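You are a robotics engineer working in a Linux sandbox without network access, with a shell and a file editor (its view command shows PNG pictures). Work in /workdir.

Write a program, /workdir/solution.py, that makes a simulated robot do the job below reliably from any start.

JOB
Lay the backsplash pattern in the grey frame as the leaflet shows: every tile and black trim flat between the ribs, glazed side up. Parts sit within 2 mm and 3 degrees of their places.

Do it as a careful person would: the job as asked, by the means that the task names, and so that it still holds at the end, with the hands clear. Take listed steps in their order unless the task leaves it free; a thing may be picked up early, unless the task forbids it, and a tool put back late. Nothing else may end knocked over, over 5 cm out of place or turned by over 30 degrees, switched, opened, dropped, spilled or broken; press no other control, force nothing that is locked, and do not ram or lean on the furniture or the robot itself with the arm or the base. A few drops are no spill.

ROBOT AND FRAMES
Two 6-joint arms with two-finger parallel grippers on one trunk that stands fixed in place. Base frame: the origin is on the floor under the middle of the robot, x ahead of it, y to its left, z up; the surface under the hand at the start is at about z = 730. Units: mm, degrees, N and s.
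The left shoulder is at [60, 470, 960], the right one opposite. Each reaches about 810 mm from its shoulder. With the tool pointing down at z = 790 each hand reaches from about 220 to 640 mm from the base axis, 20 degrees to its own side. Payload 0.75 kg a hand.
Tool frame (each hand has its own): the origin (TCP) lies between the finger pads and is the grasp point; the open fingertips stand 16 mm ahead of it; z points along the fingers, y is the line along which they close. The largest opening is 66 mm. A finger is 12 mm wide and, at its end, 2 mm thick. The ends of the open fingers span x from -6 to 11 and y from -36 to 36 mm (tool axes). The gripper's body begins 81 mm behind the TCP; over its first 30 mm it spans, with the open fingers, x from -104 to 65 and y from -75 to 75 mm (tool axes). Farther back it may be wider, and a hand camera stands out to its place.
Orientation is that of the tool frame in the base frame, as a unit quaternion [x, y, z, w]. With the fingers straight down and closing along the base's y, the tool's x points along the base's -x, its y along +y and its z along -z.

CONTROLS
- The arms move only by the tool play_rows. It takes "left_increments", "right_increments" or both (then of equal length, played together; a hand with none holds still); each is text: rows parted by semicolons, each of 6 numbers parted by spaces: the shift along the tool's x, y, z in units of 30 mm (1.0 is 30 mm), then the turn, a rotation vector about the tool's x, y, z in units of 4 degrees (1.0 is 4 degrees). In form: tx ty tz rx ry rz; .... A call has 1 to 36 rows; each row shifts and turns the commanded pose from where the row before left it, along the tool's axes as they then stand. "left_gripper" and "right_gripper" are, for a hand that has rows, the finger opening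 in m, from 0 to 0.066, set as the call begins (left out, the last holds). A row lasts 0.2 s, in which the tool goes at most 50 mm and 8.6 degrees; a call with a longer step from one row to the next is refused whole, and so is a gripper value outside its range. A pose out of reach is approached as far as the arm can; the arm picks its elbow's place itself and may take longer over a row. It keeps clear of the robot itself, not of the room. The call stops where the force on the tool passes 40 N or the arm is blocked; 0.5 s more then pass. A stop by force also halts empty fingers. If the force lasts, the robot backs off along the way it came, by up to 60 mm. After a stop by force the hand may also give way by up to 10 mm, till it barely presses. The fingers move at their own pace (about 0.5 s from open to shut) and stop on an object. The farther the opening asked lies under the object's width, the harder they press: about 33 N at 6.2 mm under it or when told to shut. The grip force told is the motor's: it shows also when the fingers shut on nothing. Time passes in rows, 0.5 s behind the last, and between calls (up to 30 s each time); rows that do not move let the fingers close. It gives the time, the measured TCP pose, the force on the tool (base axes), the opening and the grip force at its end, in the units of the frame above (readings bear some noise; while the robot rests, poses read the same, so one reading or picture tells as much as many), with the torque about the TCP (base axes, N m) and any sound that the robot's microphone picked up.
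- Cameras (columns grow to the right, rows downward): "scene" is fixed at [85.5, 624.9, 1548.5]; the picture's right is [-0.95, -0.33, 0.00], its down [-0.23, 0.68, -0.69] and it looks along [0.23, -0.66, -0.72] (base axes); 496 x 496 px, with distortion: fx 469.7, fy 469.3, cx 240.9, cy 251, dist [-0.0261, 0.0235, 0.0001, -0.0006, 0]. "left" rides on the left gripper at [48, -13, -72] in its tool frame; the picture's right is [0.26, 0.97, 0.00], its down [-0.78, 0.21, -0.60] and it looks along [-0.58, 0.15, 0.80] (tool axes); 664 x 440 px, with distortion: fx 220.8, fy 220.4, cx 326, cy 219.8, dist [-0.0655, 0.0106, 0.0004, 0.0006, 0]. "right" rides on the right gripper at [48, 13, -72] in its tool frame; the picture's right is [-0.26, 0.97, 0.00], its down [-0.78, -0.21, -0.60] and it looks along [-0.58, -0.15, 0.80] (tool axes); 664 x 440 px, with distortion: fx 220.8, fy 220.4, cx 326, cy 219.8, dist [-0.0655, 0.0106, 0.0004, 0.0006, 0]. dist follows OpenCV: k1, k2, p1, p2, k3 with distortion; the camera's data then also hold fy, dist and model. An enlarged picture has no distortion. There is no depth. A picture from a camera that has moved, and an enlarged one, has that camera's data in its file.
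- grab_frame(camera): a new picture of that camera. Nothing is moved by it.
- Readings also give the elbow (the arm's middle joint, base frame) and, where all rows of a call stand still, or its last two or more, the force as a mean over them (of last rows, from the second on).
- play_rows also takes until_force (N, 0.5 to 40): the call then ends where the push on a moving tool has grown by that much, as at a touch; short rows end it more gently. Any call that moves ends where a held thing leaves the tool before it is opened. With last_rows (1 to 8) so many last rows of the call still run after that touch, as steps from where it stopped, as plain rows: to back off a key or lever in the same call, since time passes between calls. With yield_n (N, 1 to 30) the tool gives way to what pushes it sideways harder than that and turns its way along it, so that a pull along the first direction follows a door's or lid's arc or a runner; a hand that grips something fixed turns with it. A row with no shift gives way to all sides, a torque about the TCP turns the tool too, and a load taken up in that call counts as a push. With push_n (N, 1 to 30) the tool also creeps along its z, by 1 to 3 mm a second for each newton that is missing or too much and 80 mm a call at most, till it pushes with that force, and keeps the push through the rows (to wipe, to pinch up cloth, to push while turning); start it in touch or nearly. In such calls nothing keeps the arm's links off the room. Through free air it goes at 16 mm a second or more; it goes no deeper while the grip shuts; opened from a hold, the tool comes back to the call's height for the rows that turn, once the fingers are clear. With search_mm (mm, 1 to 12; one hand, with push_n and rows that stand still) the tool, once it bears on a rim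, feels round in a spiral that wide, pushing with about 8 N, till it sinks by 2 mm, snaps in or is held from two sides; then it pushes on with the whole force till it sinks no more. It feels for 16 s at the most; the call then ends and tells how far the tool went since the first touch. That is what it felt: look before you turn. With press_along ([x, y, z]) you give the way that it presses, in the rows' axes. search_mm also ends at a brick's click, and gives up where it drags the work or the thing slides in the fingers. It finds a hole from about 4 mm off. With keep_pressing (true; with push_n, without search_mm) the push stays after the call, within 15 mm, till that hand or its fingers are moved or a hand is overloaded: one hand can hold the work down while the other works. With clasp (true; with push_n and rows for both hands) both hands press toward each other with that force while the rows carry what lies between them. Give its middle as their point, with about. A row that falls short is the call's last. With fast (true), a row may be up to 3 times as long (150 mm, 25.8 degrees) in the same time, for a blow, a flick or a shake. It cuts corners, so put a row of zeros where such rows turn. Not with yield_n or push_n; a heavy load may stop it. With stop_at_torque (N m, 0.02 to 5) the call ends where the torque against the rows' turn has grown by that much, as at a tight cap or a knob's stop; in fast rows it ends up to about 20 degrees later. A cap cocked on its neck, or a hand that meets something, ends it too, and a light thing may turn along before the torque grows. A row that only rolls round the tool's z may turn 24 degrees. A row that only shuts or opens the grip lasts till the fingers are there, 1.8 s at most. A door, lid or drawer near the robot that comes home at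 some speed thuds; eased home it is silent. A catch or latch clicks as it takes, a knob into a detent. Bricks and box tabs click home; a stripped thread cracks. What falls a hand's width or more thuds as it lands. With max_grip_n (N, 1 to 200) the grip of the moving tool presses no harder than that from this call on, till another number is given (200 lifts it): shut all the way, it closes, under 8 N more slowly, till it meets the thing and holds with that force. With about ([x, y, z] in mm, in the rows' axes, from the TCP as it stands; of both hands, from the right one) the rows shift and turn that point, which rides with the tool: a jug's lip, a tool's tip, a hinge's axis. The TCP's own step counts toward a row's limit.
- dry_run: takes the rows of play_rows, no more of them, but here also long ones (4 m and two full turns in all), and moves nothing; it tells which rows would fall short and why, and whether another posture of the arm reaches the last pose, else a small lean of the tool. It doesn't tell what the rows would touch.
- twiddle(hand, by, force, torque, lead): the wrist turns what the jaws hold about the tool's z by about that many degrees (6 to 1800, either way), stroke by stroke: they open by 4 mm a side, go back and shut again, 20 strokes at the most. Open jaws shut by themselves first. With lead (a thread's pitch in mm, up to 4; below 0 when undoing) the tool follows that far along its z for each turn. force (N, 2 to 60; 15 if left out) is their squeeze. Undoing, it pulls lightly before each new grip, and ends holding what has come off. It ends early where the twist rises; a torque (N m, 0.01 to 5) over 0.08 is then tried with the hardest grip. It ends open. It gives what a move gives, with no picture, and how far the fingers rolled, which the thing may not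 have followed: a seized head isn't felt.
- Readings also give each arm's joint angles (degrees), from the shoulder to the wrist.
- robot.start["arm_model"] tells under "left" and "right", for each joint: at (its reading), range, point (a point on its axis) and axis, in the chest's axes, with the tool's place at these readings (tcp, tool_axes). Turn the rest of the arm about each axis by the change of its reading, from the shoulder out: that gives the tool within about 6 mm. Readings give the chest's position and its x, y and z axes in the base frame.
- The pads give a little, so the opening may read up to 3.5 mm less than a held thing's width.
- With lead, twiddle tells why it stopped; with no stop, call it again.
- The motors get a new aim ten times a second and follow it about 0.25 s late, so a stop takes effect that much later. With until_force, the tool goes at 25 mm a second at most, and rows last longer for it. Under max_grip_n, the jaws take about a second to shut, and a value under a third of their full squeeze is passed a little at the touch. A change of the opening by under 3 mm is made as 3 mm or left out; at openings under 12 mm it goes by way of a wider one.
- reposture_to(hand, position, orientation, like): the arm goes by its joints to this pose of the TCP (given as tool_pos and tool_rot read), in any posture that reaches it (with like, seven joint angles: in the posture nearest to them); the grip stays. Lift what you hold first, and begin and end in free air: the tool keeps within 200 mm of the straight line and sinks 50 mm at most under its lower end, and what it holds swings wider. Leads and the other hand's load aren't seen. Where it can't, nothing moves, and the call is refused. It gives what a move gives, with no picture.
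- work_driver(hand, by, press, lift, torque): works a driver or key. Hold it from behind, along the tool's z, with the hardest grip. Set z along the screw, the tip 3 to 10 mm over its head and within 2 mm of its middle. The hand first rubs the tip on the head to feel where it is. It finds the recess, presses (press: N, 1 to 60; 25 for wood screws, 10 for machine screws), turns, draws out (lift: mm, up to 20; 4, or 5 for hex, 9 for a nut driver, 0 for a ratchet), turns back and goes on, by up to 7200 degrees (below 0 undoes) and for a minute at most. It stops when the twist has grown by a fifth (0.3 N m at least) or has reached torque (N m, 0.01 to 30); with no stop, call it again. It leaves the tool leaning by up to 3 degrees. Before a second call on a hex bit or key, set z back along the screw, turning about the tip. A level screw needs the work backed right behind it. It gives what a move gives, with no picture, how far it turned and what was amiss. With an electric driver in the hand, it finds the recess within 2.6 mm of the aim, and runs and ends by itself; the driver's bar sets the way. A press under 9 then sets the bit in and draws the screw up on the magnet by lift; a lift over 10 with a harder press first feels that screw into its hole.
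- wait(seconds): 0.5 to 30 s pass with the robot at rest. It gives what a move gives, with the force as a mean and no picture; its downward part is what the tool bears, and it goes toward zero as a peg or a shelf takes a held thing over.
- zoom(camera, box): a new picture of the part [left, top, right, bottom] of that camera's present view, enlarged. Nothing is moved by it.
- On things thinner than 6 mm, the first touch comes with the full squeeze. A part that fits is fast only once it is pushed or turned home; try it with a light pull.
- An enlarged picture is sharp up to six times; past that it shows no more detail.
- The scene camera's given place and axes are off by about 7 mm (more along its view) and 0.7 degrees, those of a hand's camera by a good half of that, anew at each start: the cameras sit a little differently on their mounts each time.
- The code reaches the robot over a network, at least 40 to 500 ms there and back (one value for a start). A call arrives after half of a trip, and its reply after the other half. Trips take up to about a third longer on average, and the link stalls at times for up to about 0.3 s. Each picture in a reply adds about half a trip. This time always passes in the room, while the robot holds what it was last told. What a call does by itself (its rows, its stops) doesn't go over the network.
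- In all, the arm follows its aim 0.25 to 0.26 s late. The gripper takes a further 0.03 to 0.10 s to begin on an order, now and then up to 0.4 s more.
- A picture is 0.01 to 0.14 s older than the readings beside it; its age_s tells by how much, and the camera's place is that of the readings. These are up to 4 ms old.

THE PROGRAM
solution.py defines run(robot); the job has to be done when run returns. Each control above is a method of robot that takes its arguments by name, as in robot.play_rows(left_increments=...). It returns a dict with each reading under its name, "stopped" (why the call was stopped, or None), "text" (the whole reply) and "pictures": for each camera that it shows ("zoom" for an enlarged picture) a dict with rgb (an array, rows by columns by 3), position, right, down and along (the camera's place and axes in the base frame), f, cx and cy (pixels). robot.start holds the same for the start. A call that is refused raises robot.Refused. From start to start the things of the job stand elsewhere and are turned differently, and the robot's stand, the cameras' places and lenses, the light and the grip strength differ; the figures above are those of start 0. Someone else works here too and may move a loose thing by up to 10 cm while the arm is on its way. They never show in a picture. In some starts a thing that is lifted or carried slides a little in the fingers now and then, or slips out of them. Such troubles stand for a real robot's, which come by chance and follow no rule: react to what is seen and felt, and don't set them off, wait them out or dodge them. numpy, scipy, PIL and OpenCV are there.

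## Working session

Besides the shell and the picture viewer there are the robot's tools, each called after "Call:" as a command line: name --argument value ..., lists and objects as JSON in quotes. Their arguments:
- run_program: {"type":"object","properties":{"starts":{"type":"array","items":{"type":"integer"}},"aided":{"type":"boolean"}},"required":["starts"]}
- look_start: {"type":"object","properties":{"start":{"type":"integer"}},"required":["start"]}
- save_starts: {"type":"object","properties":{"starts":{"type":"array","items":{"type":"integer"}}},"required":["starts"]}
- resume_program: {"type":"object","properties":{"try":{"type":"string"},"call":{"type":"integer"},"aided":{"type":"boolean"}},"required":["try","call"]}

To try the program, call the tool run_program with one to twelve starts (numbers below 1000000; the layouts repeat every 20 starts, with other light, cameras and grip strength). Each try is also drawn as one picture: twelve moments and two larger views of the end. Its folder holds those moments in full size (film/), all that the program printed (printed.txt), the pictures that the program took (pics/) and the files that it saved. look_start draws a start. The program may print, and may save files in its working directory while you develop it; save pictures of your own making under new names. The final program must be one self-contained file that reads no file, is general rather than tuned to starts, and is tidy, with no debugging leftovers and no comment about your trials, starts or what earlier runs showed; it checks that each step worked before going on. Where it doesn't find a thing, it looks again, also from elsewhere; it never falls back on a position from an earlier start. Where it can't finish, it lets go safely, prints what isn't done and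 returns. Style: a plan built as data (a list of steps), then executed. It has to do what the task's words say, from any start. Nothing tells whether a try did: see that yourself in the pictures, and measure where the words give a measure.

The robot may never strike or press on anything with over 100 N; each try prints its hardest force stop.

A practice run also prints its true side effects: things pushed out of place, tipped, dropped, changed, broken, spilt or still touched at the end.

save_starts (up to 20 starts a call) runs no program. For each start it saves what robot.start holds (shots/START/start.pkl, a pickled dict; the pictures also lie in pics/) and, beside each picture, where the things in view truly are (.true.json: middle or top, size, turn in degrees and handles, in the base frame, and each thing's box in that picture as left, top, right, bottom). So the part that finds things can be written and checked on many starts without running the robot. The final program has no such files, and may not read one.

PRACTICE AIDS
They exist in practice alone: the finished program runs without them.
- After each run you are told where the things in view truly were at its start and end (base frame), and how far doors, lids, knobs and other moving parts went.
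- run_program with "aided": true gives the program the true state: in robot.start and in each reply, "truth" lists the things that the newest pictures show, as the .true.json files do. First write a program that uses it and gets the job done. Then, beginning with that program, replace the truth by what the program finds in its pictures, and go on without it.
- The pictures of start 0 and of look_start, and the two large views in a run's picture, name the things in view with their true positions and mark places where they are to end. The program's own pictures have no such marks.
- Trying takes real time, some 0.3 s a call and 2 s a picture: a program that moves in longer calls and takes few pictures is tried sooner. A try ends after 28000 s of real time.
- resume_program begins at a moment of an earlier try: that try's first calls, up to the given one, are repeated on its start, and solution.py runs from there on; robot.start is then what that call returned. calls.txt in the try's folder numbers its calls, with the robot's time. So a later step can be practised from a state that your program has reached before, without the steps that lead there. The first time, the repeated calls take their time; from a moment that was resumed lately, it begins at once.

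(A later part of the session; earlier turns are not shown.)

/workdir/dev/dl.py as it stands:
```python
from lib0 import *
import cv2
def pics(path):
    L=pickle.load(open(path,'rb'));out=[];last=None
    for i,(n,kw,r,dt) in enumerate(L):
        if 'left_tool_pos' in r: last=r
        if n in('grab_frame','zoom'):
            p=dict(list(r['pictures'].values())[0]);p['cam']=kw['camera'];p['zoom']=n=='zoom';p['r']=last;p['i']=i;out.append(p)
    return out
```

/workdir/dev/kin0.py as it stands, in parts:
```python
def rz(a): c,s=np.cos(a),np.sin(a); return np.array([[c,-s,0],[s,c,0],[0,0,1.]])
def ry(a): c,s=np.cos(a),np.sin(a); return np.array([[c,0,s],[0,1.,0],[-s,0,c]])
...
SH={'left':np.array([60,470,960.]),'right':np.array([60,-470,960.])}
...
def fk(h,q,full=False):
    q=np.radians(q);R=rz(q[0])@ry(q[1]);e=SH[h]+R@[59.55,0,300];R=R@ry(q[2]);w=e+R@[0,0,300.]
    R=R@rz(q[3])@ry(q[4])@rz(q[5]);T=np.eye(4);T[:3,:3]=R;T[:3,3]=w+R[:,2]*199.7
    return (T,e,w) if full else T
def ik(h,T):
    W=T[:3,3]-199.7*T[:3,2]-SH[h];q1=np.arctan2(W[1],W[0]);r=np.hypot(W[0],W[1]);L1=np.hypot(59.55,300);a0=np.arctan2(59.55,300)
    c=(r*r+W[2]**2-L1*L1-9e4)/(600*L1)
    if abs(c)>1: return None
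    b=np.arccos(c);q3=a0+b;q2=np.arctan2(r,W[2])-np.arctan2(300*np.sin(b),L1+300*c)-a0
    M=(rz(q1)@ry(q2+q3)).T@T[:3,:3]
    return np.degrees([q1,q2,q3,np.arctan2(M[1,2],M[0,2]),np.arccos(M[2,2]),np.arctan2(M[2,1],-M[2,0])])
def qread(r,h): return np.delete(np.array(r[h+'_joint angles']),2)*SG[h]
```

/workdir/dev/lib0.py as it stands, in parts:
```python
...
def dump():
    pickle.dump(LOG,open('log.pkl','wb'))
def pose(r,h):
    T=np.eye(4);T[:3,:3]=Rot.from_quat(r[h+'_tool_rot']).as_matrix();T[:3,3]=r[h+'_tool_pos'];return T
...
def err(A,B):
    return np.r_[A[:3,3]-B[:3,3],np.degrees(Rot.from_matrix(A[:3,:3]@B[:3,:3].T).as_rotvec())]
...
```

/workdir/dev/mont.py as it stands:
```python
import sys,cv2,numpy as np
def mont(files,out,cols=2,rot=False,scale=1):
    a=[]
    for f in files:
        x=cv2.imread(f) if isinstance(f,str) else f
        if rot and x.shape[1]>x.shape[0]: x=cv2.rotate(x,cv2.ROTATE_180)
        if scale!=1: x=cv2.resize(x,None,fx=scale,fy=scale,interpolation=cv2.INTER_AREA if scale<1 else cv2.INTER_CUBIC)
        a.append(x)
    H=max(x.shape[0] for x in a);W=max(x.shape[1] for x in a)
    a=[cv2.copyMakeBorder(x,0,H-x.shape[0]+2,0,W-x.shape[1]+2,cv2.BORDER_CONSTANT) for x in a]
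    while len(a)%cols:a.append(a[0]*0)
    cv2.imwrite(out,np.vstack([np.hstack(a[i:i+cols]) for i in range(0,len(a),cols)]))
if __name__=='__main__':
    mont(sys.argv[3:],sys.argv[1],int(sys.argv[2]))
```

View /workdir/v/a.png

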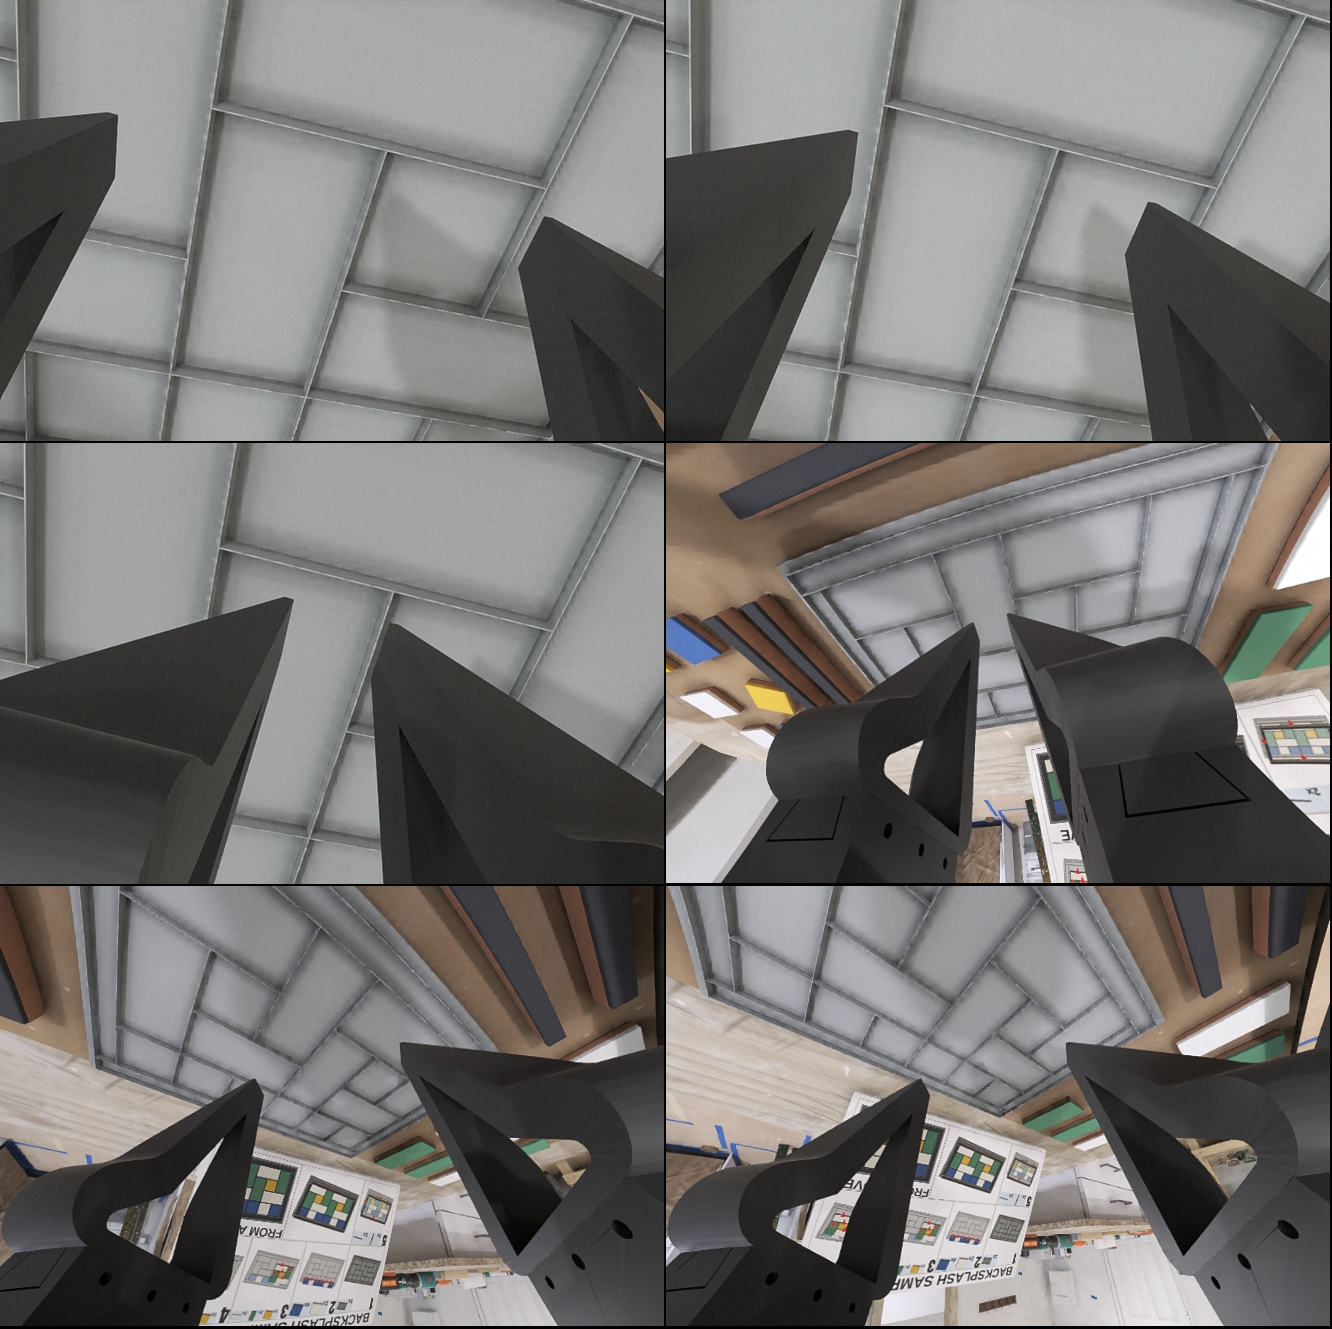

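```bash
cd /workdir/dev; cat > vis0.py <<'EOF'
from dl import *
from scipy.ndimage import map_coordinates, gaussian_filter1d
from scipy.optimize import least_squares
def se3(v):
    T=np.eye(4);T[:3,:3]=Rot.from_rotvec(np.radians(v[3:])).as_matrix();T[:3,3]=v[:3];return T
def log3(T): return np.r_[T[:3,3],np.degrees(Rot.from_matrix(T[:3,:3]).as_rotvec())]
inv=np.linalg.inv
def camT(p):
    T=np.eye(4);R=np.c_[p['right'],p['down'],p['along']];u,_,v=np.linalg.svd(R);T[:3,:3]=u@v;T[:3,3]=p['position'];return T
def proj(p,X):
    z=np.maximum(X[...,2],1e-3);x=X[...,0]/z;y=X[...,1]/z
    if 'dist' in p:
        k1,k2,p1,p2,k3=p['dist'];r=np.minimum(x*x+y*y,9);d=1+r*(k1+r*(k2+r*k3))
        x,y=x*d+2*p1*x*y+p2*(r+2*x*x),y*d+p1*(r+2*y*y)+2*p2*x*y
    return np.stack([p['f']*x+p['cx'],p.get('fy',p['f'])*y+p['cy']],-1)
def tr(T,X): return X@T[:3,:3].T+T[:3,3]
def ribs(o=18.,pitch=48.,ov=None):
    # cells: (row0,row1,col0,col1); x=96-48*row, y=144-48*col
    cells=[(0,1,c,c+1) for c in range(6)]
    for c in(0,3): cells+=[(1,2,c,c+2),(1,3,c+2,c+3),(3,4,c+1,c+3),(2,4,c,c+1),(2,3,c+1,c+2)]
    S=set()
    for r0,r1,c0,c1 in cells:
        for r in range(r0,r1): S|={(r,c0,r+1,c0),(r,c1,r+1,c1)}
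        for c in range(c0,c1): S|={(r0,c,r0,c+1),(r1,c,r1,c+1)}
    L=[((96-48*a,144-48*b),(96-48*c,144-48*d)) for a,b,c,d in sorted(S)]
    if o:
        X,Y=96+o,144+(ov or o)
        L+=[((s*X,-Y),(s*X,Y)) for s in(1,-1)]+[((-X,s*Y),(X,s*Y)) for s in(1,-1)]
    return np.array(L,float)
def samples(L,z,step=4,margin=3):
    P=[];D=[];I=[]
    for i,(a,b) in enumerate(L):
        l=np.linalg.norm(b-a);d=(b-a)/l
        for t in np.linspace(margin,l-margin,max(2,int((l-2*margin)/step)+1)): P.append([*(a+d*t),z]);D.append([*d,0]);I.append(i)
    return np.array(P),np.array(D),np.array(I)
def gray(p):
    if 'g' not in p: p['g']=np.log(p['rgb'].astype(np.float32).mean(2)+10)
    return p['g']
def fmask(p):
    g=cv2.GaussianBlur(p['rgb'].max(2),(0,0),2);m=(g<np.percentile(g,70)*0.5).astype(np.uint8)
    m=cv2.morphologyEx(m,cv2.MORPH_OPEN,np.ones((9,9)))
    return cv2.dilate(m,np.ones((9,9)))>0
def prof(img,uv,n,R,ds=0.5,tang=(-2,-1,0,1,2)):
    s=np.arange(-R,R+1e-6,ds);t=np.c_[-n[:,1],n[:,0]]
    Q=uv[:,None,None]+s[None,:,None,None]*n[:,None,None]+np.array(tang)[None,None,:,None]*t[:,None,None]
    Q=Q.astype(np.float32).reshape(len(uv),-1,2)
    v=cv2.remap(img,Q[...,0],Q[...,1],cv2.INTER_CUBIC,borderMode=cv2.BORDER_REPLICATE)
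    return s,v.reshape(len(uv),len(s),len(tang),*img.shape[2:]).mean(2)
def geom(p,C,P,D):
    X=tr(C,P);uv=proj(p,X);t=proj(p,tr(C,P+0.1*D))-uv;t/=np.linalg.norm(t,axis=1)[:,None]+1e-12
    n=np.c_[t[:,1],-t[:,0]];H,W=p['rgb'].shape[:2]
    ok=(X[:,2]>15)&(uv[:,0]>4)&(uv[:,0]<W-5)&(uv[:,1]>4)&(uv[:,1]<H-5)
    return X,uv,n,ok
def peak(s,r):
    k=np.clip(r.argmax(1),1,r.shape[1]-2);i=np.arange(len(r));a,b,c=r[i,k-1],r[i,k],r[i,k+1]
    d=np.clip(0.5*(a-c)/np.minimum(a-2*b+c,-1e-9),-1,1)
    return s[k]+d*(s[1]-s[0]),np.where((b>=a)&(b>=c),b,0)
def ridge(p,C,P,D,R):
    X,uv,n,ok=geom(p,C,P,D)
    if 'm' not in p:p['m']=fmask(p)
    ii=np.where(ok)[0];ii=ii[~p['m'][uv[ii,1].astype(int),uv[ii,0].astype(int)]]
    ii=ii[np.linalg.norm(X[ii],axis=1)<p['f']*1.3]
    if len(ii)<10: return ii,uv[ii],n[ii],ii*0.
    sig=max(0.8,p['f']/220*0.55)
    s,v=prof(gray(p),uv[ii],n[ii],R+4*sig)
    r=-gaussian_filter1d(v-v.mean(1,keepdims=True),sig*2,axis=1,order=2)*4*sig*sig
    k=np.abs(s)<=R;o,a=peak(s[k],r[:,k]);g=a>0.015
    return ii[g],(uv[ii]+o[:,None]*n[ii])[g],n[ii][g],a[g]
def fit(p,C,P,D,Rs=(4,3,2,2)):
    for R in Rs:
        ii,m,n,a=ridge(p,C,P,D,R*p['f']/220)
        if len(ii)<20: return C,0,9
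        f=lambda v:((proj(p,tr(se3(v)@C,P[ii]))-m)*n).sum(1)*220/p['f']
        r=least_squares(f,np.zeros(6),loss='cauchy',f_scale=R/6);C=se3(r.x)@C
    e=r.fun;return C,(np.abs(e)<0.5).sum(),np.median(np.abs(e))*1.48
def coarse(p,C,P,sig=(5,5,5,3,3,3),n=1500,seed=0):
    g=gray(p);rng=np.random.default_rng(seed);m=fmask(p);H,W=g.shape;sig=np.array(sig,float);best=np.zeros((1,6))
    for sc,k in((4,1),(4,.5),(3,.3),(2,.15),(2,.07)):
        F=np.clip(cv2.GaussianBlur(g,(0,0),sc*2.5)-cv2.GaussianBlur(g,(0,0),sc),-.05,.05);F[cv2.dilate(m.astype(np.uint8),np.ones((9,9)))>0]=0
        F[[0,-1]]=0;F[:,[0,-1]]=0
        V=best[rng.integers(len(best),size=n)]+rng.normal(size=(n,6))*sig*k
        X=tr(C,P);X=np.einsum('nij,pj->npi',Rot.from_rotvec(np.radians(V[:,3:])).as_matrix(),X)+V[:,None,:3]
        uv=proj(p,X);s=F[np.clip(uv[...,1]+.5,0,H-1).astype(int),np.clip(uv[...,0]+.5,0,W-1).astype(int)].sum(1)
        best=V[np.argsort(-s)[:20]]
    return se3(best[0])@C
def draw(p,C,P,col=(0,0,255),im=None,k=1):
    if im is None: im=cv2.resize(p['rgb'][...,::-1],None,fx=k,fy=k,interpolation=cv2.INTER_CUBIC)
    X=tr(C,P)
    for u in proj(p,X[X[:,2]>10]):
        if abs(u).max()<5000: cv2.circle(im,tuple((((u+.5)*k-.5)*16).astype(int)),10,col,-1,cv2.LINE_AA,4)
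    return im
EOF
cat > a1.py <<'EOF'
from vis0 import *
from mont import mont
PP=pics('../runs/005_start3/log.pkl')
F=se3([405,40,754,0,0,0])
P,D,I=samples(ribs(0),5);Pc=samples(ribs(18),2,10)[0]
ims=[];corr={}
for j,p in enumerate(PP):
    if p['zoom']: p['C']=last;continue
    C0=inv(camT(p))@F;res=[]
    for C in ([corr[p['cam']]@C0] if p['cam'] in corr else [])+[None]*3:
        if C is None: C=coarse(p,corr.get(p['cam'],np.eye(4))@C0,Pc,seed=len(res))
        res.append(fit(p,C,P,D,(6,4,3,2,2)))
        if res[-1][1]>150 and res[-1][2]<.25:break
    C,n,e=max(res,key=lambda r:r[1]);p['C']=last=C;p['n']=n;p['e']=e
    if e<.3: corr[p['cam']]=C@inv(C0)
    print(j,p['cam'][0],len(res),n,'%.2f'%e,err(F@inv(C),camT(p)),qread(p['r'],p['cam']))
    if j in(0,20,58,90): ims.append(draw(p,C,samples(ribs(18),5)[0]))
mont(ims,'../v/a.png',2)
pickle.dump([{k:v for k,v in p.items() if k not in('g','m')} for p in PP],open('fit5.pkl','wb'))
EOF
time python3 a1.py
```

```text
0 l 3 338 0.25 [3.59 3.25 0.87 1.01 0.88 0.06] [-55.6  34.8  79.   -0.   66.4 -55.4]
2 l 1 324 0.24 [3.53 3.24 0.81 1.02 0.92 0.04] [-55.6  35.   78.6  -0.   66.6 -55.9]
4 l 1 307 0.23 [3.54 3.23 0.77 1.03 0.89 0.04] [-55.6  35.   78.4  -0.   66.6 -55.9]
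6 l 1 290 0.22 [3.58 3.35 0.98 1.05 0.89 0.04] [-55.6  35.1  78.4  -0.   66.6 -55.9]
8 l 1 272 0.25 [3.74 3.28 0.99 1.06 0.91 0.04] [-55.6  35.1  78.3  -0.   66.7 -55.9]
10 l 4 339 0.26 [3.61 3.41 1.   1.04 0.89 0.06] [-55.6  35.1  78.3  -0.   66.7 -55.9]
12 l 1 245 0.16 [2.76 1.98 1.47 1.07 0.75 0.25] [-43.3  26.5 104.   -1.3  39.7   6.1]
13 l 1 332 0.22 [3.42 2.24 1.   1.12 0.78 0.13] [-48.2  34.7  82.3  -2.8  44.6   7.7]
14 l 4 359 0.26 [3.82 2.71 0.97 1.07 1.   0.13] [-53.7  42.8  61.7   3.2  73.7 -53.3]
15 l 1 332 0.23 [3.54 2.89 0.8  1.19 0.88 0.23] [-58.   47.3  61.1   6.6  69.  -65.2]
16 l 1 233 0.21 [3.59 2.53 1.42 1.05 1.18 0.24] [-45.6  22.2  96.3   6.   57.7 -49.7]
17 l 2 273 0.23 [2.4  1.17 0.56 0.48 0.53 0.04] [-40.8  18.7 109.1 -18.7  44.2  69.5]
18 l 2 305 0.22 [4.02 2.83 1.15 1.07 1.12 0.31] [-50.1  32.3  79.2   9.8  61.4 -54.6]
19 l 4 336 0.25 [3.85 2.67 1.   1.18 0.97 0.24] [-55.8  26.7  91.2   6.7  59.5 -60.6]
20 l 1 321 0.23 [3.28 2.24 1.15 1.11 0.78 0.19] [-47.1  31.7  88.6  -2.2  39.9   6.3]
21 l 1 311 0.24 [3.28 2.16 0.95 1.08 0.75 0.2 ] [-47.   32.1  87.8  -2.6  40.    6.8]
22 l 1 312 0.21 [3.07 2.31 0.78 1.07 0.75 0.15] [-46.9  32.2  87.7  -2.8  39.7   6.9]
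23 l 1 320 0.22 [3.24 2.16 0.8  1.11 0.76 0.18] [-47.1  32.2  88.5  -2.8  39.3   6.6]
24 l 1 323 0.20 [3.29 2.12 0.88 1.11 0.74 0.17] [-47.2  32.2  88.6  -2.8  39.3   6.6]
25 l 1 320 0.22 [3.09 2.39 1.16 1.11 0.77 0.18] [-47.   32.2  88.6  -2.8  39.1   7. ]
26 l 1 322 0.24 [3.13 2.29 1.14 1.12 0.78 0.17] [-46.9  32.2  88.7  -2.8  39.1   7. ]
27 l 1 319 0.23 [3.24 2.13 1.14 1.09 0.76 0.17] [-47.2  32.2  88.1  -2.8  39.5   6.5]
28 l 1 316 0.22 [3.28 2.28 1.16 1.08 0.79 0.19] [-47.2  32.2  88.   -2.8  39.5   6.5]
29 l 1 324 0.23 [3.27 2.4  1.14 1.1  0.79 0.17] [-47.2  32.2  88.1  -2.8  39.9   6.6]
30 l 1 314 0.20 [3.4  2.06 1.09 1.14 0.78 0.17] [-47.2  32.2  88.   -2.8  39.6   6.6]
31 l 1 294 0.19 [3.17 1.98 1.47 1.06 0.81 0.13] [-45.2  33.3  88.    0.4  53.6  -6.2]
32 l 1 250 0.15 [3.45 1.89 1.35 1.26 0.69 0.21] [-50.   19.8 102.1   0.6  51.8  -4.8]
33 l 1 295 0.21 [3.42 2.33 1.05 1.25 0.57 0.25] [-54.9  23.9  96.6   2.4  52.7 -17.8]
34 l 1 333 0.22 [3.27 2.04 0.89 1.21 0.59 0.26] [-51.8  24.   96.5   0.3  48.1  -0.1]
35 l 1 330 0.21 [3.18 2.1  1.08 1.1  0.75 0.1 ] [-47.7  36.1  78.8  -2.6  48.7   8.3]
36 l 1 257 0.22 [3.74 2.73 0.92 1.15 1.08 0.48] [-47.3  27.1  92.1  17.   48.1 -51.8]
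37 l 2 311 0.23 [2.97 1.56 1.33 0.93 0.48 0.18] [-47.6  28.4  99.   -3.1  48.4  37.9]
38 l 1 337 0.21 [3.39 1.54 1.04 0.99 0.32 0.1 ] [-54.6  42.1  64.6  -0.2  73.1  37.5]
39 l 4 257 0.27 [3.71 2.8  0.85 1.22 0.93 0.34] [-57.3  39.8  79.9   9.7  56.9 -64.7]
40 l 4 255 0.28 [3.68 2.74 0.86 1.2  0.95 0.32] [-57.3  39.8  80.2   9.9  56.6 -65. ]
41 l 4 250 0.26 [3.73 2.76 0.85 1.2  0.93 0.32] [-57.4  39.7  80.2   9.9  56.7 -65.1]
42 l 4 252 0.29 [3.78 2.65 1.13 1.18 0.92 0.32] [-57.7  39.7  80.4   9.9  56.6 -65.5]
43 l 4 257 0.29 [3.78 2.78 0.87 1.21 0.97 0.33] [-57.6  39.7  80.6   9.9  56.5 -65.4]
44 l 4 256 0.30 [3.6  2.83 1.   1.24 0.98 0.34] [-57.4  39.5  80.9   9.9  56.3 -65.2]
45 l 4 246 0.26 [3.76 2.67 0.91 1.19 0.98 0.31] [-57.4  39.5  81.1   9.9  56.3 -65.2]
46 l 4 257 0.26 [3.6  2.93 0.83 1.22 0.9  0.33] [-57.5  39.5  80.5   9.9  56.7 -65.2]
47 l 4 262 0.29 [3.84 2.86 0.67 1.21 0.9  0.33] [-57.5  39.5  80.4   9.9  56.7 -65.2]
48 l 4 262 0.28 [3.53 2.66 0.95 1.21 0.84 0.34] [-57.5  39.4  80.4   9.9  57.  -65.2]
49 l 4 265 0.29 [3.58 2.61 0.86 1.22 0.91 0.33] [-57.5  39.4  80.4   9.9  56.7 -65.2]
50 l 1 323 0.22 [3.05 2.36 0.88 1.14 0.69 0.3 ] [-47.4  29.4  95.8   3.6  35.7  -7.7]
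51 l 1 331 0.23 [3.35 2.16 1.53 1.22 0.67 0.19] [-52.7  34.6  85.6   2.6  54.2 -18.7]
52 l 4 363 0.26 [3.28 2.38 1.04 1.3  0.45 0.1 ] [-59.   50.2  55.4   1.5  71.7 -18.3]
53 l 4 371 0.26 [3.41 2.3  0.85 1.26 0.58 0.27] [-53.9  31.9  86.5   2.7  48.4  -9.4]
54 l 1 256 0.22 [3.35 2.25 1.32 1.02 1.08 0.17] [-45.2  37.1  78.3   2.3  62.5 -43.1]
55 l 4 310 0.27 [4.15 3.   0.56 1.27 0.83 0.4 ] [-61.2  38.9  77.8  14.2  56.8 -64.3]
56 l 2 287 0.21 [ 2.87  0.81  1.31  0.62  0.67 -0.09] [-35.6  29.   90.2 -23.9  49.3  66.2]
57 l 1 322 0.18 [3.35 2.04 1.57 1.12 0.7  0.12] [-49.4  40.8  76.    0.3  57.9  -4.1]
58 l 1 178 0.23 [3.26 2.36 1.32 1.15 0.99 0.22] [-51.2  23.  111.    0.3  46.7 -50.8]
63 l 2 261 0.18 [2.86 1.12 1.27 0.79 0.49 0.18] [-44.4  29.1 100.4  -0.   50.2  45.2]
68 l 2 300 0.23 [3.28 2.38 1.09 1.14 0.82 0.12] [-53.8  41.6  76.8   0.1  61.8 -53.4]
73 r 1 332 0.25 [-7.13  6.64 -1.05 -0.1  -2.99  0.41] [60.4 50.6 49.7  0.  79.9 60.2]
75 r 1 322 0.21 [-7.05  6.71 -0.95 -0.11 -2.96  0.41] [60.4 50.7 49.4  0.  80.  60.2]
77 r 1 305 0.22 [-6.87  6.96 -0.72 -0.13 -2.97  0.36] [60.4 50.8 49.2  0.  80.1 60.2]
79 r 1 290 0.21 [-6.82  7.   -0.71 -0.15 -2.93  0.37] [60.3 50.8 49.2  0.  80.1 60.2]
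81 r 1 267 0.19 [-7.05  6.3  -1.13 -0.08 -2.97  0.42] [60.3 50.9 49.2  0.  80.1 60.2]
83 r 1 334 0.24 [-7.12  6.5  -1.12 -0.1  -2.99  0.43] [60.3 50.9 49.3  0.  80.  60.2]
85 r 1 345 0.23 [-5.66  7.38  0.83 -0.03 -2.55  1.1 ] [60.2 39.  71.8 -2.8 57.7 11.2]
86 r 2 254 0.24 [-7.03  8.02  2.23  0.89 -2.06  2.28] [ 61.2  30.7  94.5 -25.6  49.4  81.5]
87 r 1 291 0.19 [-6.72  7.56  1.64  0.47 -1.88  2.09] [ 59.7  31.3  94.8 -12.7  35.1  29. ]
88 r 1 242 0.22 [-5.34  6.46  0.21  0.19 -2.5   1.76] [ 55.1  31.4  88.  -12.7  54.5  57.6]
89 r 4 345 0.27 [-5.96  7.79  1.5  -0.1  -2.44  0.91] [59.2 39.  68.2 -2.3 54.3  5.7]
90 r 4 334 0.28 [-7.07  7.32  0.91  0.34 -2.69  1.28] [ 59.8  42.6  68.7 -12.4  62.9  67. ]
91 r 1 317 0.24 [-5.34  7.54  0.79 -0.06 -2.62  1.  ] [61.3 38.6 70.4 -3.1 62.  13. ]
92 r 2 258 0.25 [-8.62  8.92  2.19  0.97 -2.    2.55] [ 62.6  34.4  93.5 -32.3  46.4  88.4]
93 r 1 186 0.24 [-6.04 17.71  0.56 -0.05 -2.61  1.36] [57.  34.5 82.1 -9.2 59.4 58.7]
94 r 4 291 0.29 [-6.06  6.71  0.03  0.08 -2.73  1.41] [56.8 34.5 81.  -8.8 60.  58.3]
95 r 4 290 0.28 [-5.92  6.95  0.17  0.03 -2.7   1.38] [56.8 34.5 81.  -8.8 60.1 58.3]
96 r 4 288 0.30 [-6.26  6.71 -0.08  0.14 -2.74  1.46] [57.  34.4 81.6 -8.8 59.9 58.7]
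97 r 4 286 0.29 [-6.27  6.79 -0.03  0.1  -2.73  1.45] [57.  34.4 81.6 -8.8 59.9 58.6]
98 r 4 292 0.28 [-6.18  6.58 -0.1   0.1  -2.71  1.4 ] [57.  34.4 81.  -8.8 60.1 58.6]
99 r 4 283 0.28 [-6.14  6.45 -0.13  0.12 -2.72  1.42] [57.  34.4 80.9 -8.8 60.1 58.6]
100 r 4 275 0.30 [-6.25  6.66 -0.12  0.11 -2.73  1.45] [57.  34.4 81.6 -8.8 59.9 58.6]
101 r 4 275 0.28 [-6.25  6.56 -0.2   0.12 -2.74  1.45] [57.  34.4 81.6 -8.8 59.8 58.6]
102 r 4 283 0.28 [-6.08  6.55 -0.34  0.1  -2.77  1.42] [57.  34.3 81.2 -8.8 60.5 58.5]
103 r 4 292 0.30 [-6.28  6.6  -0.03  0.09 -2.74  1.41] [57.  34.3 81.2 -8.8 60.1 58.5]
104 r 1 350 0.22 [-7.4   7.41  1.83  0.62 -2.67  0.53] [ 66.4  55.7  41.6 -13.6  76.   63.2]
105 r 1 268 0.22 [-6.4   7.83  1.6   0.24 -2.64  1.41] [ 55.5  44.3  66.2 -19.   62.3  67.6]
106 r 2 265 0.22 [-4.92  6.85  0.47 -0.7  -2.35  1.73] [ 49.7  29.8  99.2  15.7  37.4 -44.4]
107 r 2 362 0.23 [-6.48  7.25  1.18  0.34 -2.77  0.73] [ 60.4  47.   53.  -14.1  71.   58.1]
108 r 2 191 0.24 [-5.18  6.88 -0.32 -0.69 -2.59  1.53] [47.8 42.1 77.2 -2.1 53.2 11.8]
109 r 4 315 0.27 [-5.44  8.14  1.17 -0.51 -2.92  0.97] [ 58.2  43.9  67.3   1.   66.8 -27.5]
110 r 2 308 0.24 [-6.18  6.81  0.69  0.03 -2.76  0.79] [ 55.7  47.9  55.6 -10.1  72.3  67.4]
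111 r 1 358 0.24 [-6.44  6.82 -1.06 -0.26 -2.92 -0.04] [57.2 54.6 37.9 -0.8 87.3 61. ]
112 r 1 328 0.22 [-6.73  7.37  0.8  -0.09 -2.66  0.98] [60.8 48.2 61.4 -2.  61.9  9.5]
113 r 1 326 0.21 [-6.52  7.45  0.59 -0.1  -2.71  0.97] [60.8 48.1 61.4 -1.9 61.9  9.1]
114 r 1 337 0.25 [-6.43  7.47  0.59 -0.08 -2.68  0.97] [60.8 48.1 61.4 -1.9 61.9  9.2]
115 r 1 331 0.23 [-6.45  7.31  0.72 -0.07 -2.66  0.99] [61.2 47.9 62.1 -1.9 61.5  9.6]
116 r 1 329 0.22 [-6.52  7.27  0.68 -0.08 -2.67  0.99] [61.2 47.9 62.1 -1.9 61.5  9.5]
117 r 1 351 0.22 [-6.72  7.38  0.92 -0.06 -2.67  0.96] [61.2 47.8 61.2 -1.9 61.9  9.5]
118 r 1 336 0.23 [-6.57  7.39  0.82 -0.07 -2.66  0.95] [61.2 47.8 61.3 -1.9 61.8  9.5]
119 r 1 324 0.25 [-6.57  7.42  0.91 -0.08 -2.66  0.99] [61.  47.8 62.4 -1.9 61.3  9.4]
120 r 1 351 0.22 [-6.59  7.53  0.92 -0.1  -2.65  0.96] [61.  47.7 62.  -1.9 61.6  9.4]
121 r 1 346 0.22 [-6.44  7.4   0.75 -0.08 -2.67  0.96] [61.  47.7 61.9 -1.9 62.1  9.4]
122 r 1 341 0.24 [-6.5   7.47  0.79 -0.08 -2.66  0.97] [61.  47.6 61.6 -1.9 61.8  9.4]
123 r 1 232 0.23 [-5.09  6.97 -0.37 -0.04 -2.56  1.68] [56.4 28.1 93.2 -5.2 49.1 22.3]
124 r 2 337 0.25 [-7.23  7.5   2.28  0.89 -2.55  1.6 ] [ 65.4  38.7  74.2 -21.7  63.5  83.7]
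125 r 2 283 0.24 [-4.43  7.94  0.77 -1.11 -3.02  0.8 ] [ 48.   42.2  64.4   0.3  73.3 -35. ]
126 r 4 239 0.28 [-3.99  7.7   0.76 -0.83 -2.89  1.28] [ 51.6  29.2  90.2   7.4  56.3 -50.9]
127 r 2 327 0.22 [-6.76  7.01  0.51  0.16 -2.82  0.65] [59.5 51.5 49.  -9.2 72.5 52.4]
128 r 4 280 0.25 [-4.25  7.94  1.07 -0.86 -3.05  1.16] [ 51.   36.5  77.    1.1  66.2 -41.1]
129 r 2 263 0.24 [-7.36  7.4   1.17 -0.17 -2.93  0.51] [ 62.   55.7  47.3   2.9  68.5 -19.1]
130 r 1 283 0.20 [-6.07  6.34 -0.14 -0.08 -2.64  1.33] [59.1 45.6 70.1 -0.9 63.8 22.7]
131 r 1 184 0.22 [-6.06  4.78 -1.31  0.29 -2.6   1.94] [58.1 32.4 93.9 -0.1 54.7 57.8]
136 r 2 276 0.22 [-4.33  7.87  0.9  -0.67 -2.89  1.53] [ 51.2  38.4  82.7  -0.3  58.9 -38.4]
141 r 4 282 0.26 [-7.71  6.45 -0.99 -0.16 -2.97  0.62] [58.4 57.1 46.6 -0.1 76.5 58.3]
real	0m50.569s
user	0m48.030s
sys	0m2.818s
```

View /workdir/v/a.png

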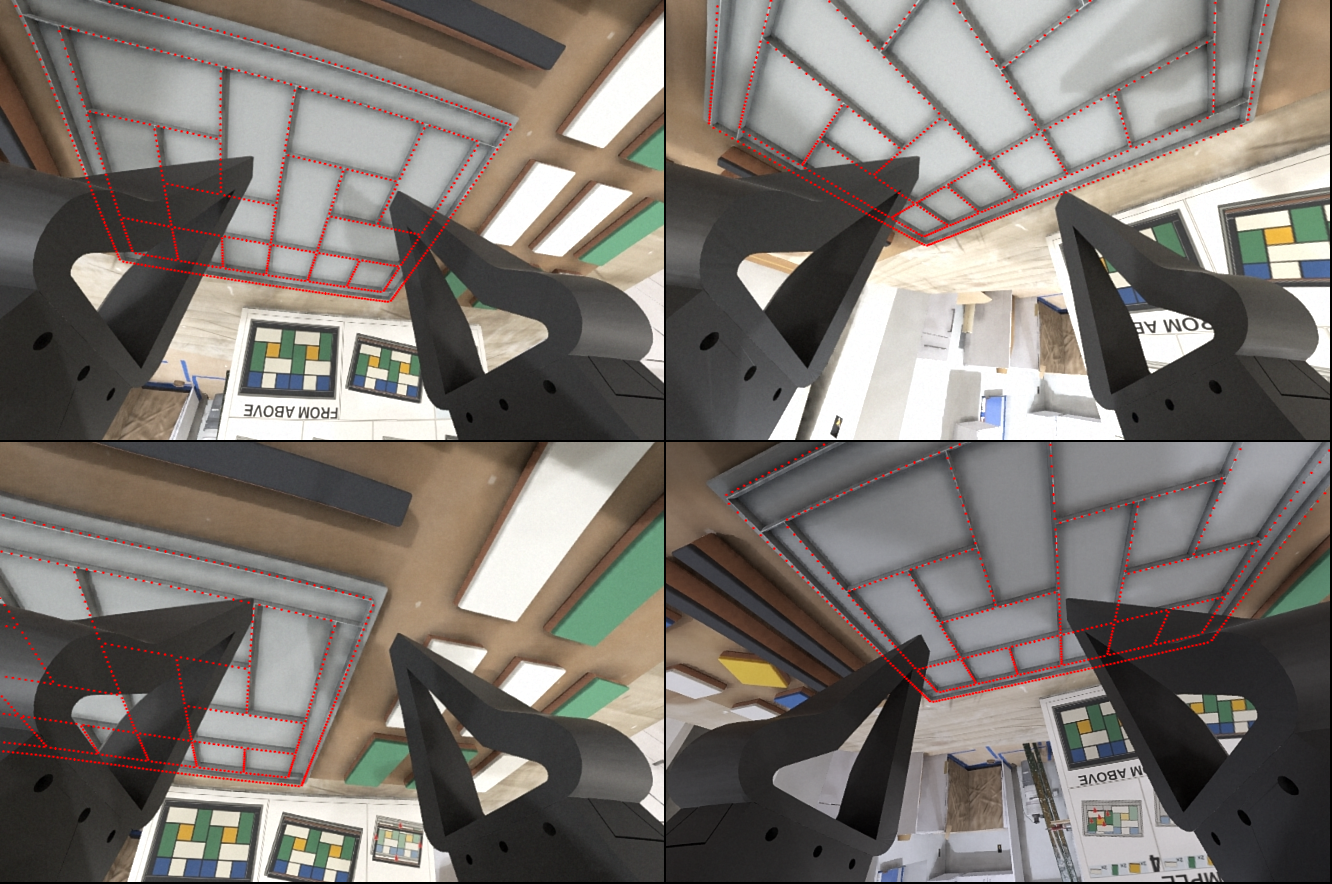

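```bash
cd /workdir/dev; cat > a2.py <<'EOF'
from vis0 import *
PP=pickle.load(open('fit5.pkl','rb'))
def qest(r,h):
    q0=qread(r,h);T=pose(r,h)
    def f(q):
        A,e,w=fk(h,q,True);d=err(A,T)
        return np.r_[(q-q0)/0.03,d[:3]/0.05,d[3:]/0.04,(e-r[h+'_elbow'])/0.3]
    return least_squares(f,q0).x
def nomX(h):
    s=1 if h=='left' else -1
    a=np.array([-.5767,.1525*s,.8026]);r=np.array([.2556*s,.9668,0]);a/=np.linalg.norm(a);r-=a*(a@r);r/=np.linalg.norm(r)
    T=np.eye(4);T[:3,:3]=np.c_[r,np.cross(a,r),a];T[:3,3]=[48.3,-12.8*s,-72.2];return T
def grav(h,q):
    T,e,w=fk(h,q,True);R1=rz(np.radians(q[0]));ay=R1[:,1];R3=R1@ry(np.radians(q[1]+q[2]));R4=R3@rz(np.radians(q[3]))
    g=np.array([0,0,-9.81]);hand=w+T[:3,:3]@[-15,0,100]
    ms=[(0.8,SH[h]+(e-SH[h])*.7),(0.75,e+(w-e)*.6),(0.95,hand)]
    tq=lambda o,a,k:sum(m*np.cross(c-o,g)@a for m,c in ms[k:])/1000
    return np.array([0,tq(SH[h],ay,0),tq(e,ay,1),tq(w,R3[:,2],2),tq(w,R4[:,1],2),tq(w,T[:3,2],2)])
if __name__=='__main__':
  for h in SH:
    S=[p for p in PP if p['cam']==h and not p['zoom'] and p['n']>170 and not(p['n']==186)]
    Q=[qest(p['r'],h) for p in S];G=[grav(h,q) for q in Q]
    print('given',np.array([log3(inv(nomX(h))@inv(fk(h,q))@camT(p)) for p,q in zip(S,Q)]).std(0))
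    for useG in(0,1):
      for src in('q','cam'):
        def res(v):
            F=se3([405,40,754+v[12],0,0,0]);o=[]
            for p,q,g in zip(S,Q,G):
                if src=='cam': q=ik(h,camT(p)@inv(nomX(h)))
                o.append(err(F@inv(p['C']),fk(h,q+v[:6]+useG*v[13:19]*g)@nomX(h)@se3(v[6:12])))
            return np.array(o)
        r=least_squares(lambda v:np.r_[(res(v)/[.1,.1,.1,.04,.04,.04]).ravel(),v/np.r_[[3]*6,[5]*3,[.5]*3,5,[3]*6]],np.zeros(19))
        print(h,useG,src,'dq',r.x[:6],'X',r.x[6:12],'z',r.x[12].round(2),'c',r.x[13:],'\n   rms',res(r.x).std(0))
EOF
python3 a2.py
```

```text
given [0.48 0.36 0.26 0.06 0.07 0.08]
left 0 q dq [ 0.38  0.26 -0.44 -0.14  1.21  0.36] X [0.39 1.07 0.3  0.16 0.25 0.19] z -0.66 c [0. 0. 0. 0. 0. 0.] 
   rms [0.32 0.52 0.31 0.08 0.1  0.08]
left 0 cam dq [ 0.43  0.38 -0.62 -0.15  1.26  0.38] X [0.29 1.01 0.41 0.21 0.29 0.23] z -0.69 c [0. 0. 0. 0. 0. 0.] 
   rms [0.22 0.37 0.23 0.05 0.09 0.05]
left 1 q dq [ 0.39  0.68 -0.13 -0.19  1.01  0.39] X [0.46 0.88 0.56 0.09 0.26 0.2 ] z -2.23 c [-0.   -0.03 -0.08  0.05  0.34 -2.46] 
   rms [0.3  0.5  0.31 0.08 0.1  0.08]
left 1 cam dq [ 0.44  1.   -0.69 -0.2   0.98  0.42] X [0.31 0.52 1.11 0.11 0.29 0.23] z -3.5 c [ 0.   -0.05  0.04  0.22  0.31 -0.32] 
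   rms [0.2  0.38 0.2  0.05 0.07 0.04]
given [0.3  0.33 0.21 0.06 0.08 0.07]
right 0 q dq [ 1.74 -0.32  0.2  -3.04 -1.32  1.93] X [-0.31  0.75  0.09  0.28 -0.1  -0.01] z 1.12 c [0. 0. 0. 0. 0. 0.] 
   rms [0.57 0.42 0.42 0.08 0.1  0.1 ]
right 0 cam dq [ 1.72 -0.26  0.14 -3.   -1.33  1.78] X [-0.36  0.91 -0.07  0.32 -0.1  -0.01] z 0.89 c [0. 0. 0. 0. 0. 0.] 
   rms [0.5  0.42 0.32 0.05 0.08 0.06]
right 1 q dq [ 1.74  0.16  0.48 -3.05 -1.44  1.96] X [-0.4   0.56  0.25  0.25 -0.08  0.01] z -0.71 c [-0.   -0.03 -0.07  0.04 -0.06  0.21] 
   rms [0.51 0.45 0.38 0.08 0.11 0.1 ]
right 1 cam dq [ 1.72  0.23  0.14 -3.02 -1.47  1.81] X [-0.41  0.64  0.32  0.27 -0.07  0.01] z -1.17 c [-0.   -0.04  0.01  0.17  0.04  2.61] 
   rms [0.47 0.44 0.28 0.06 0.09 0.07]
```

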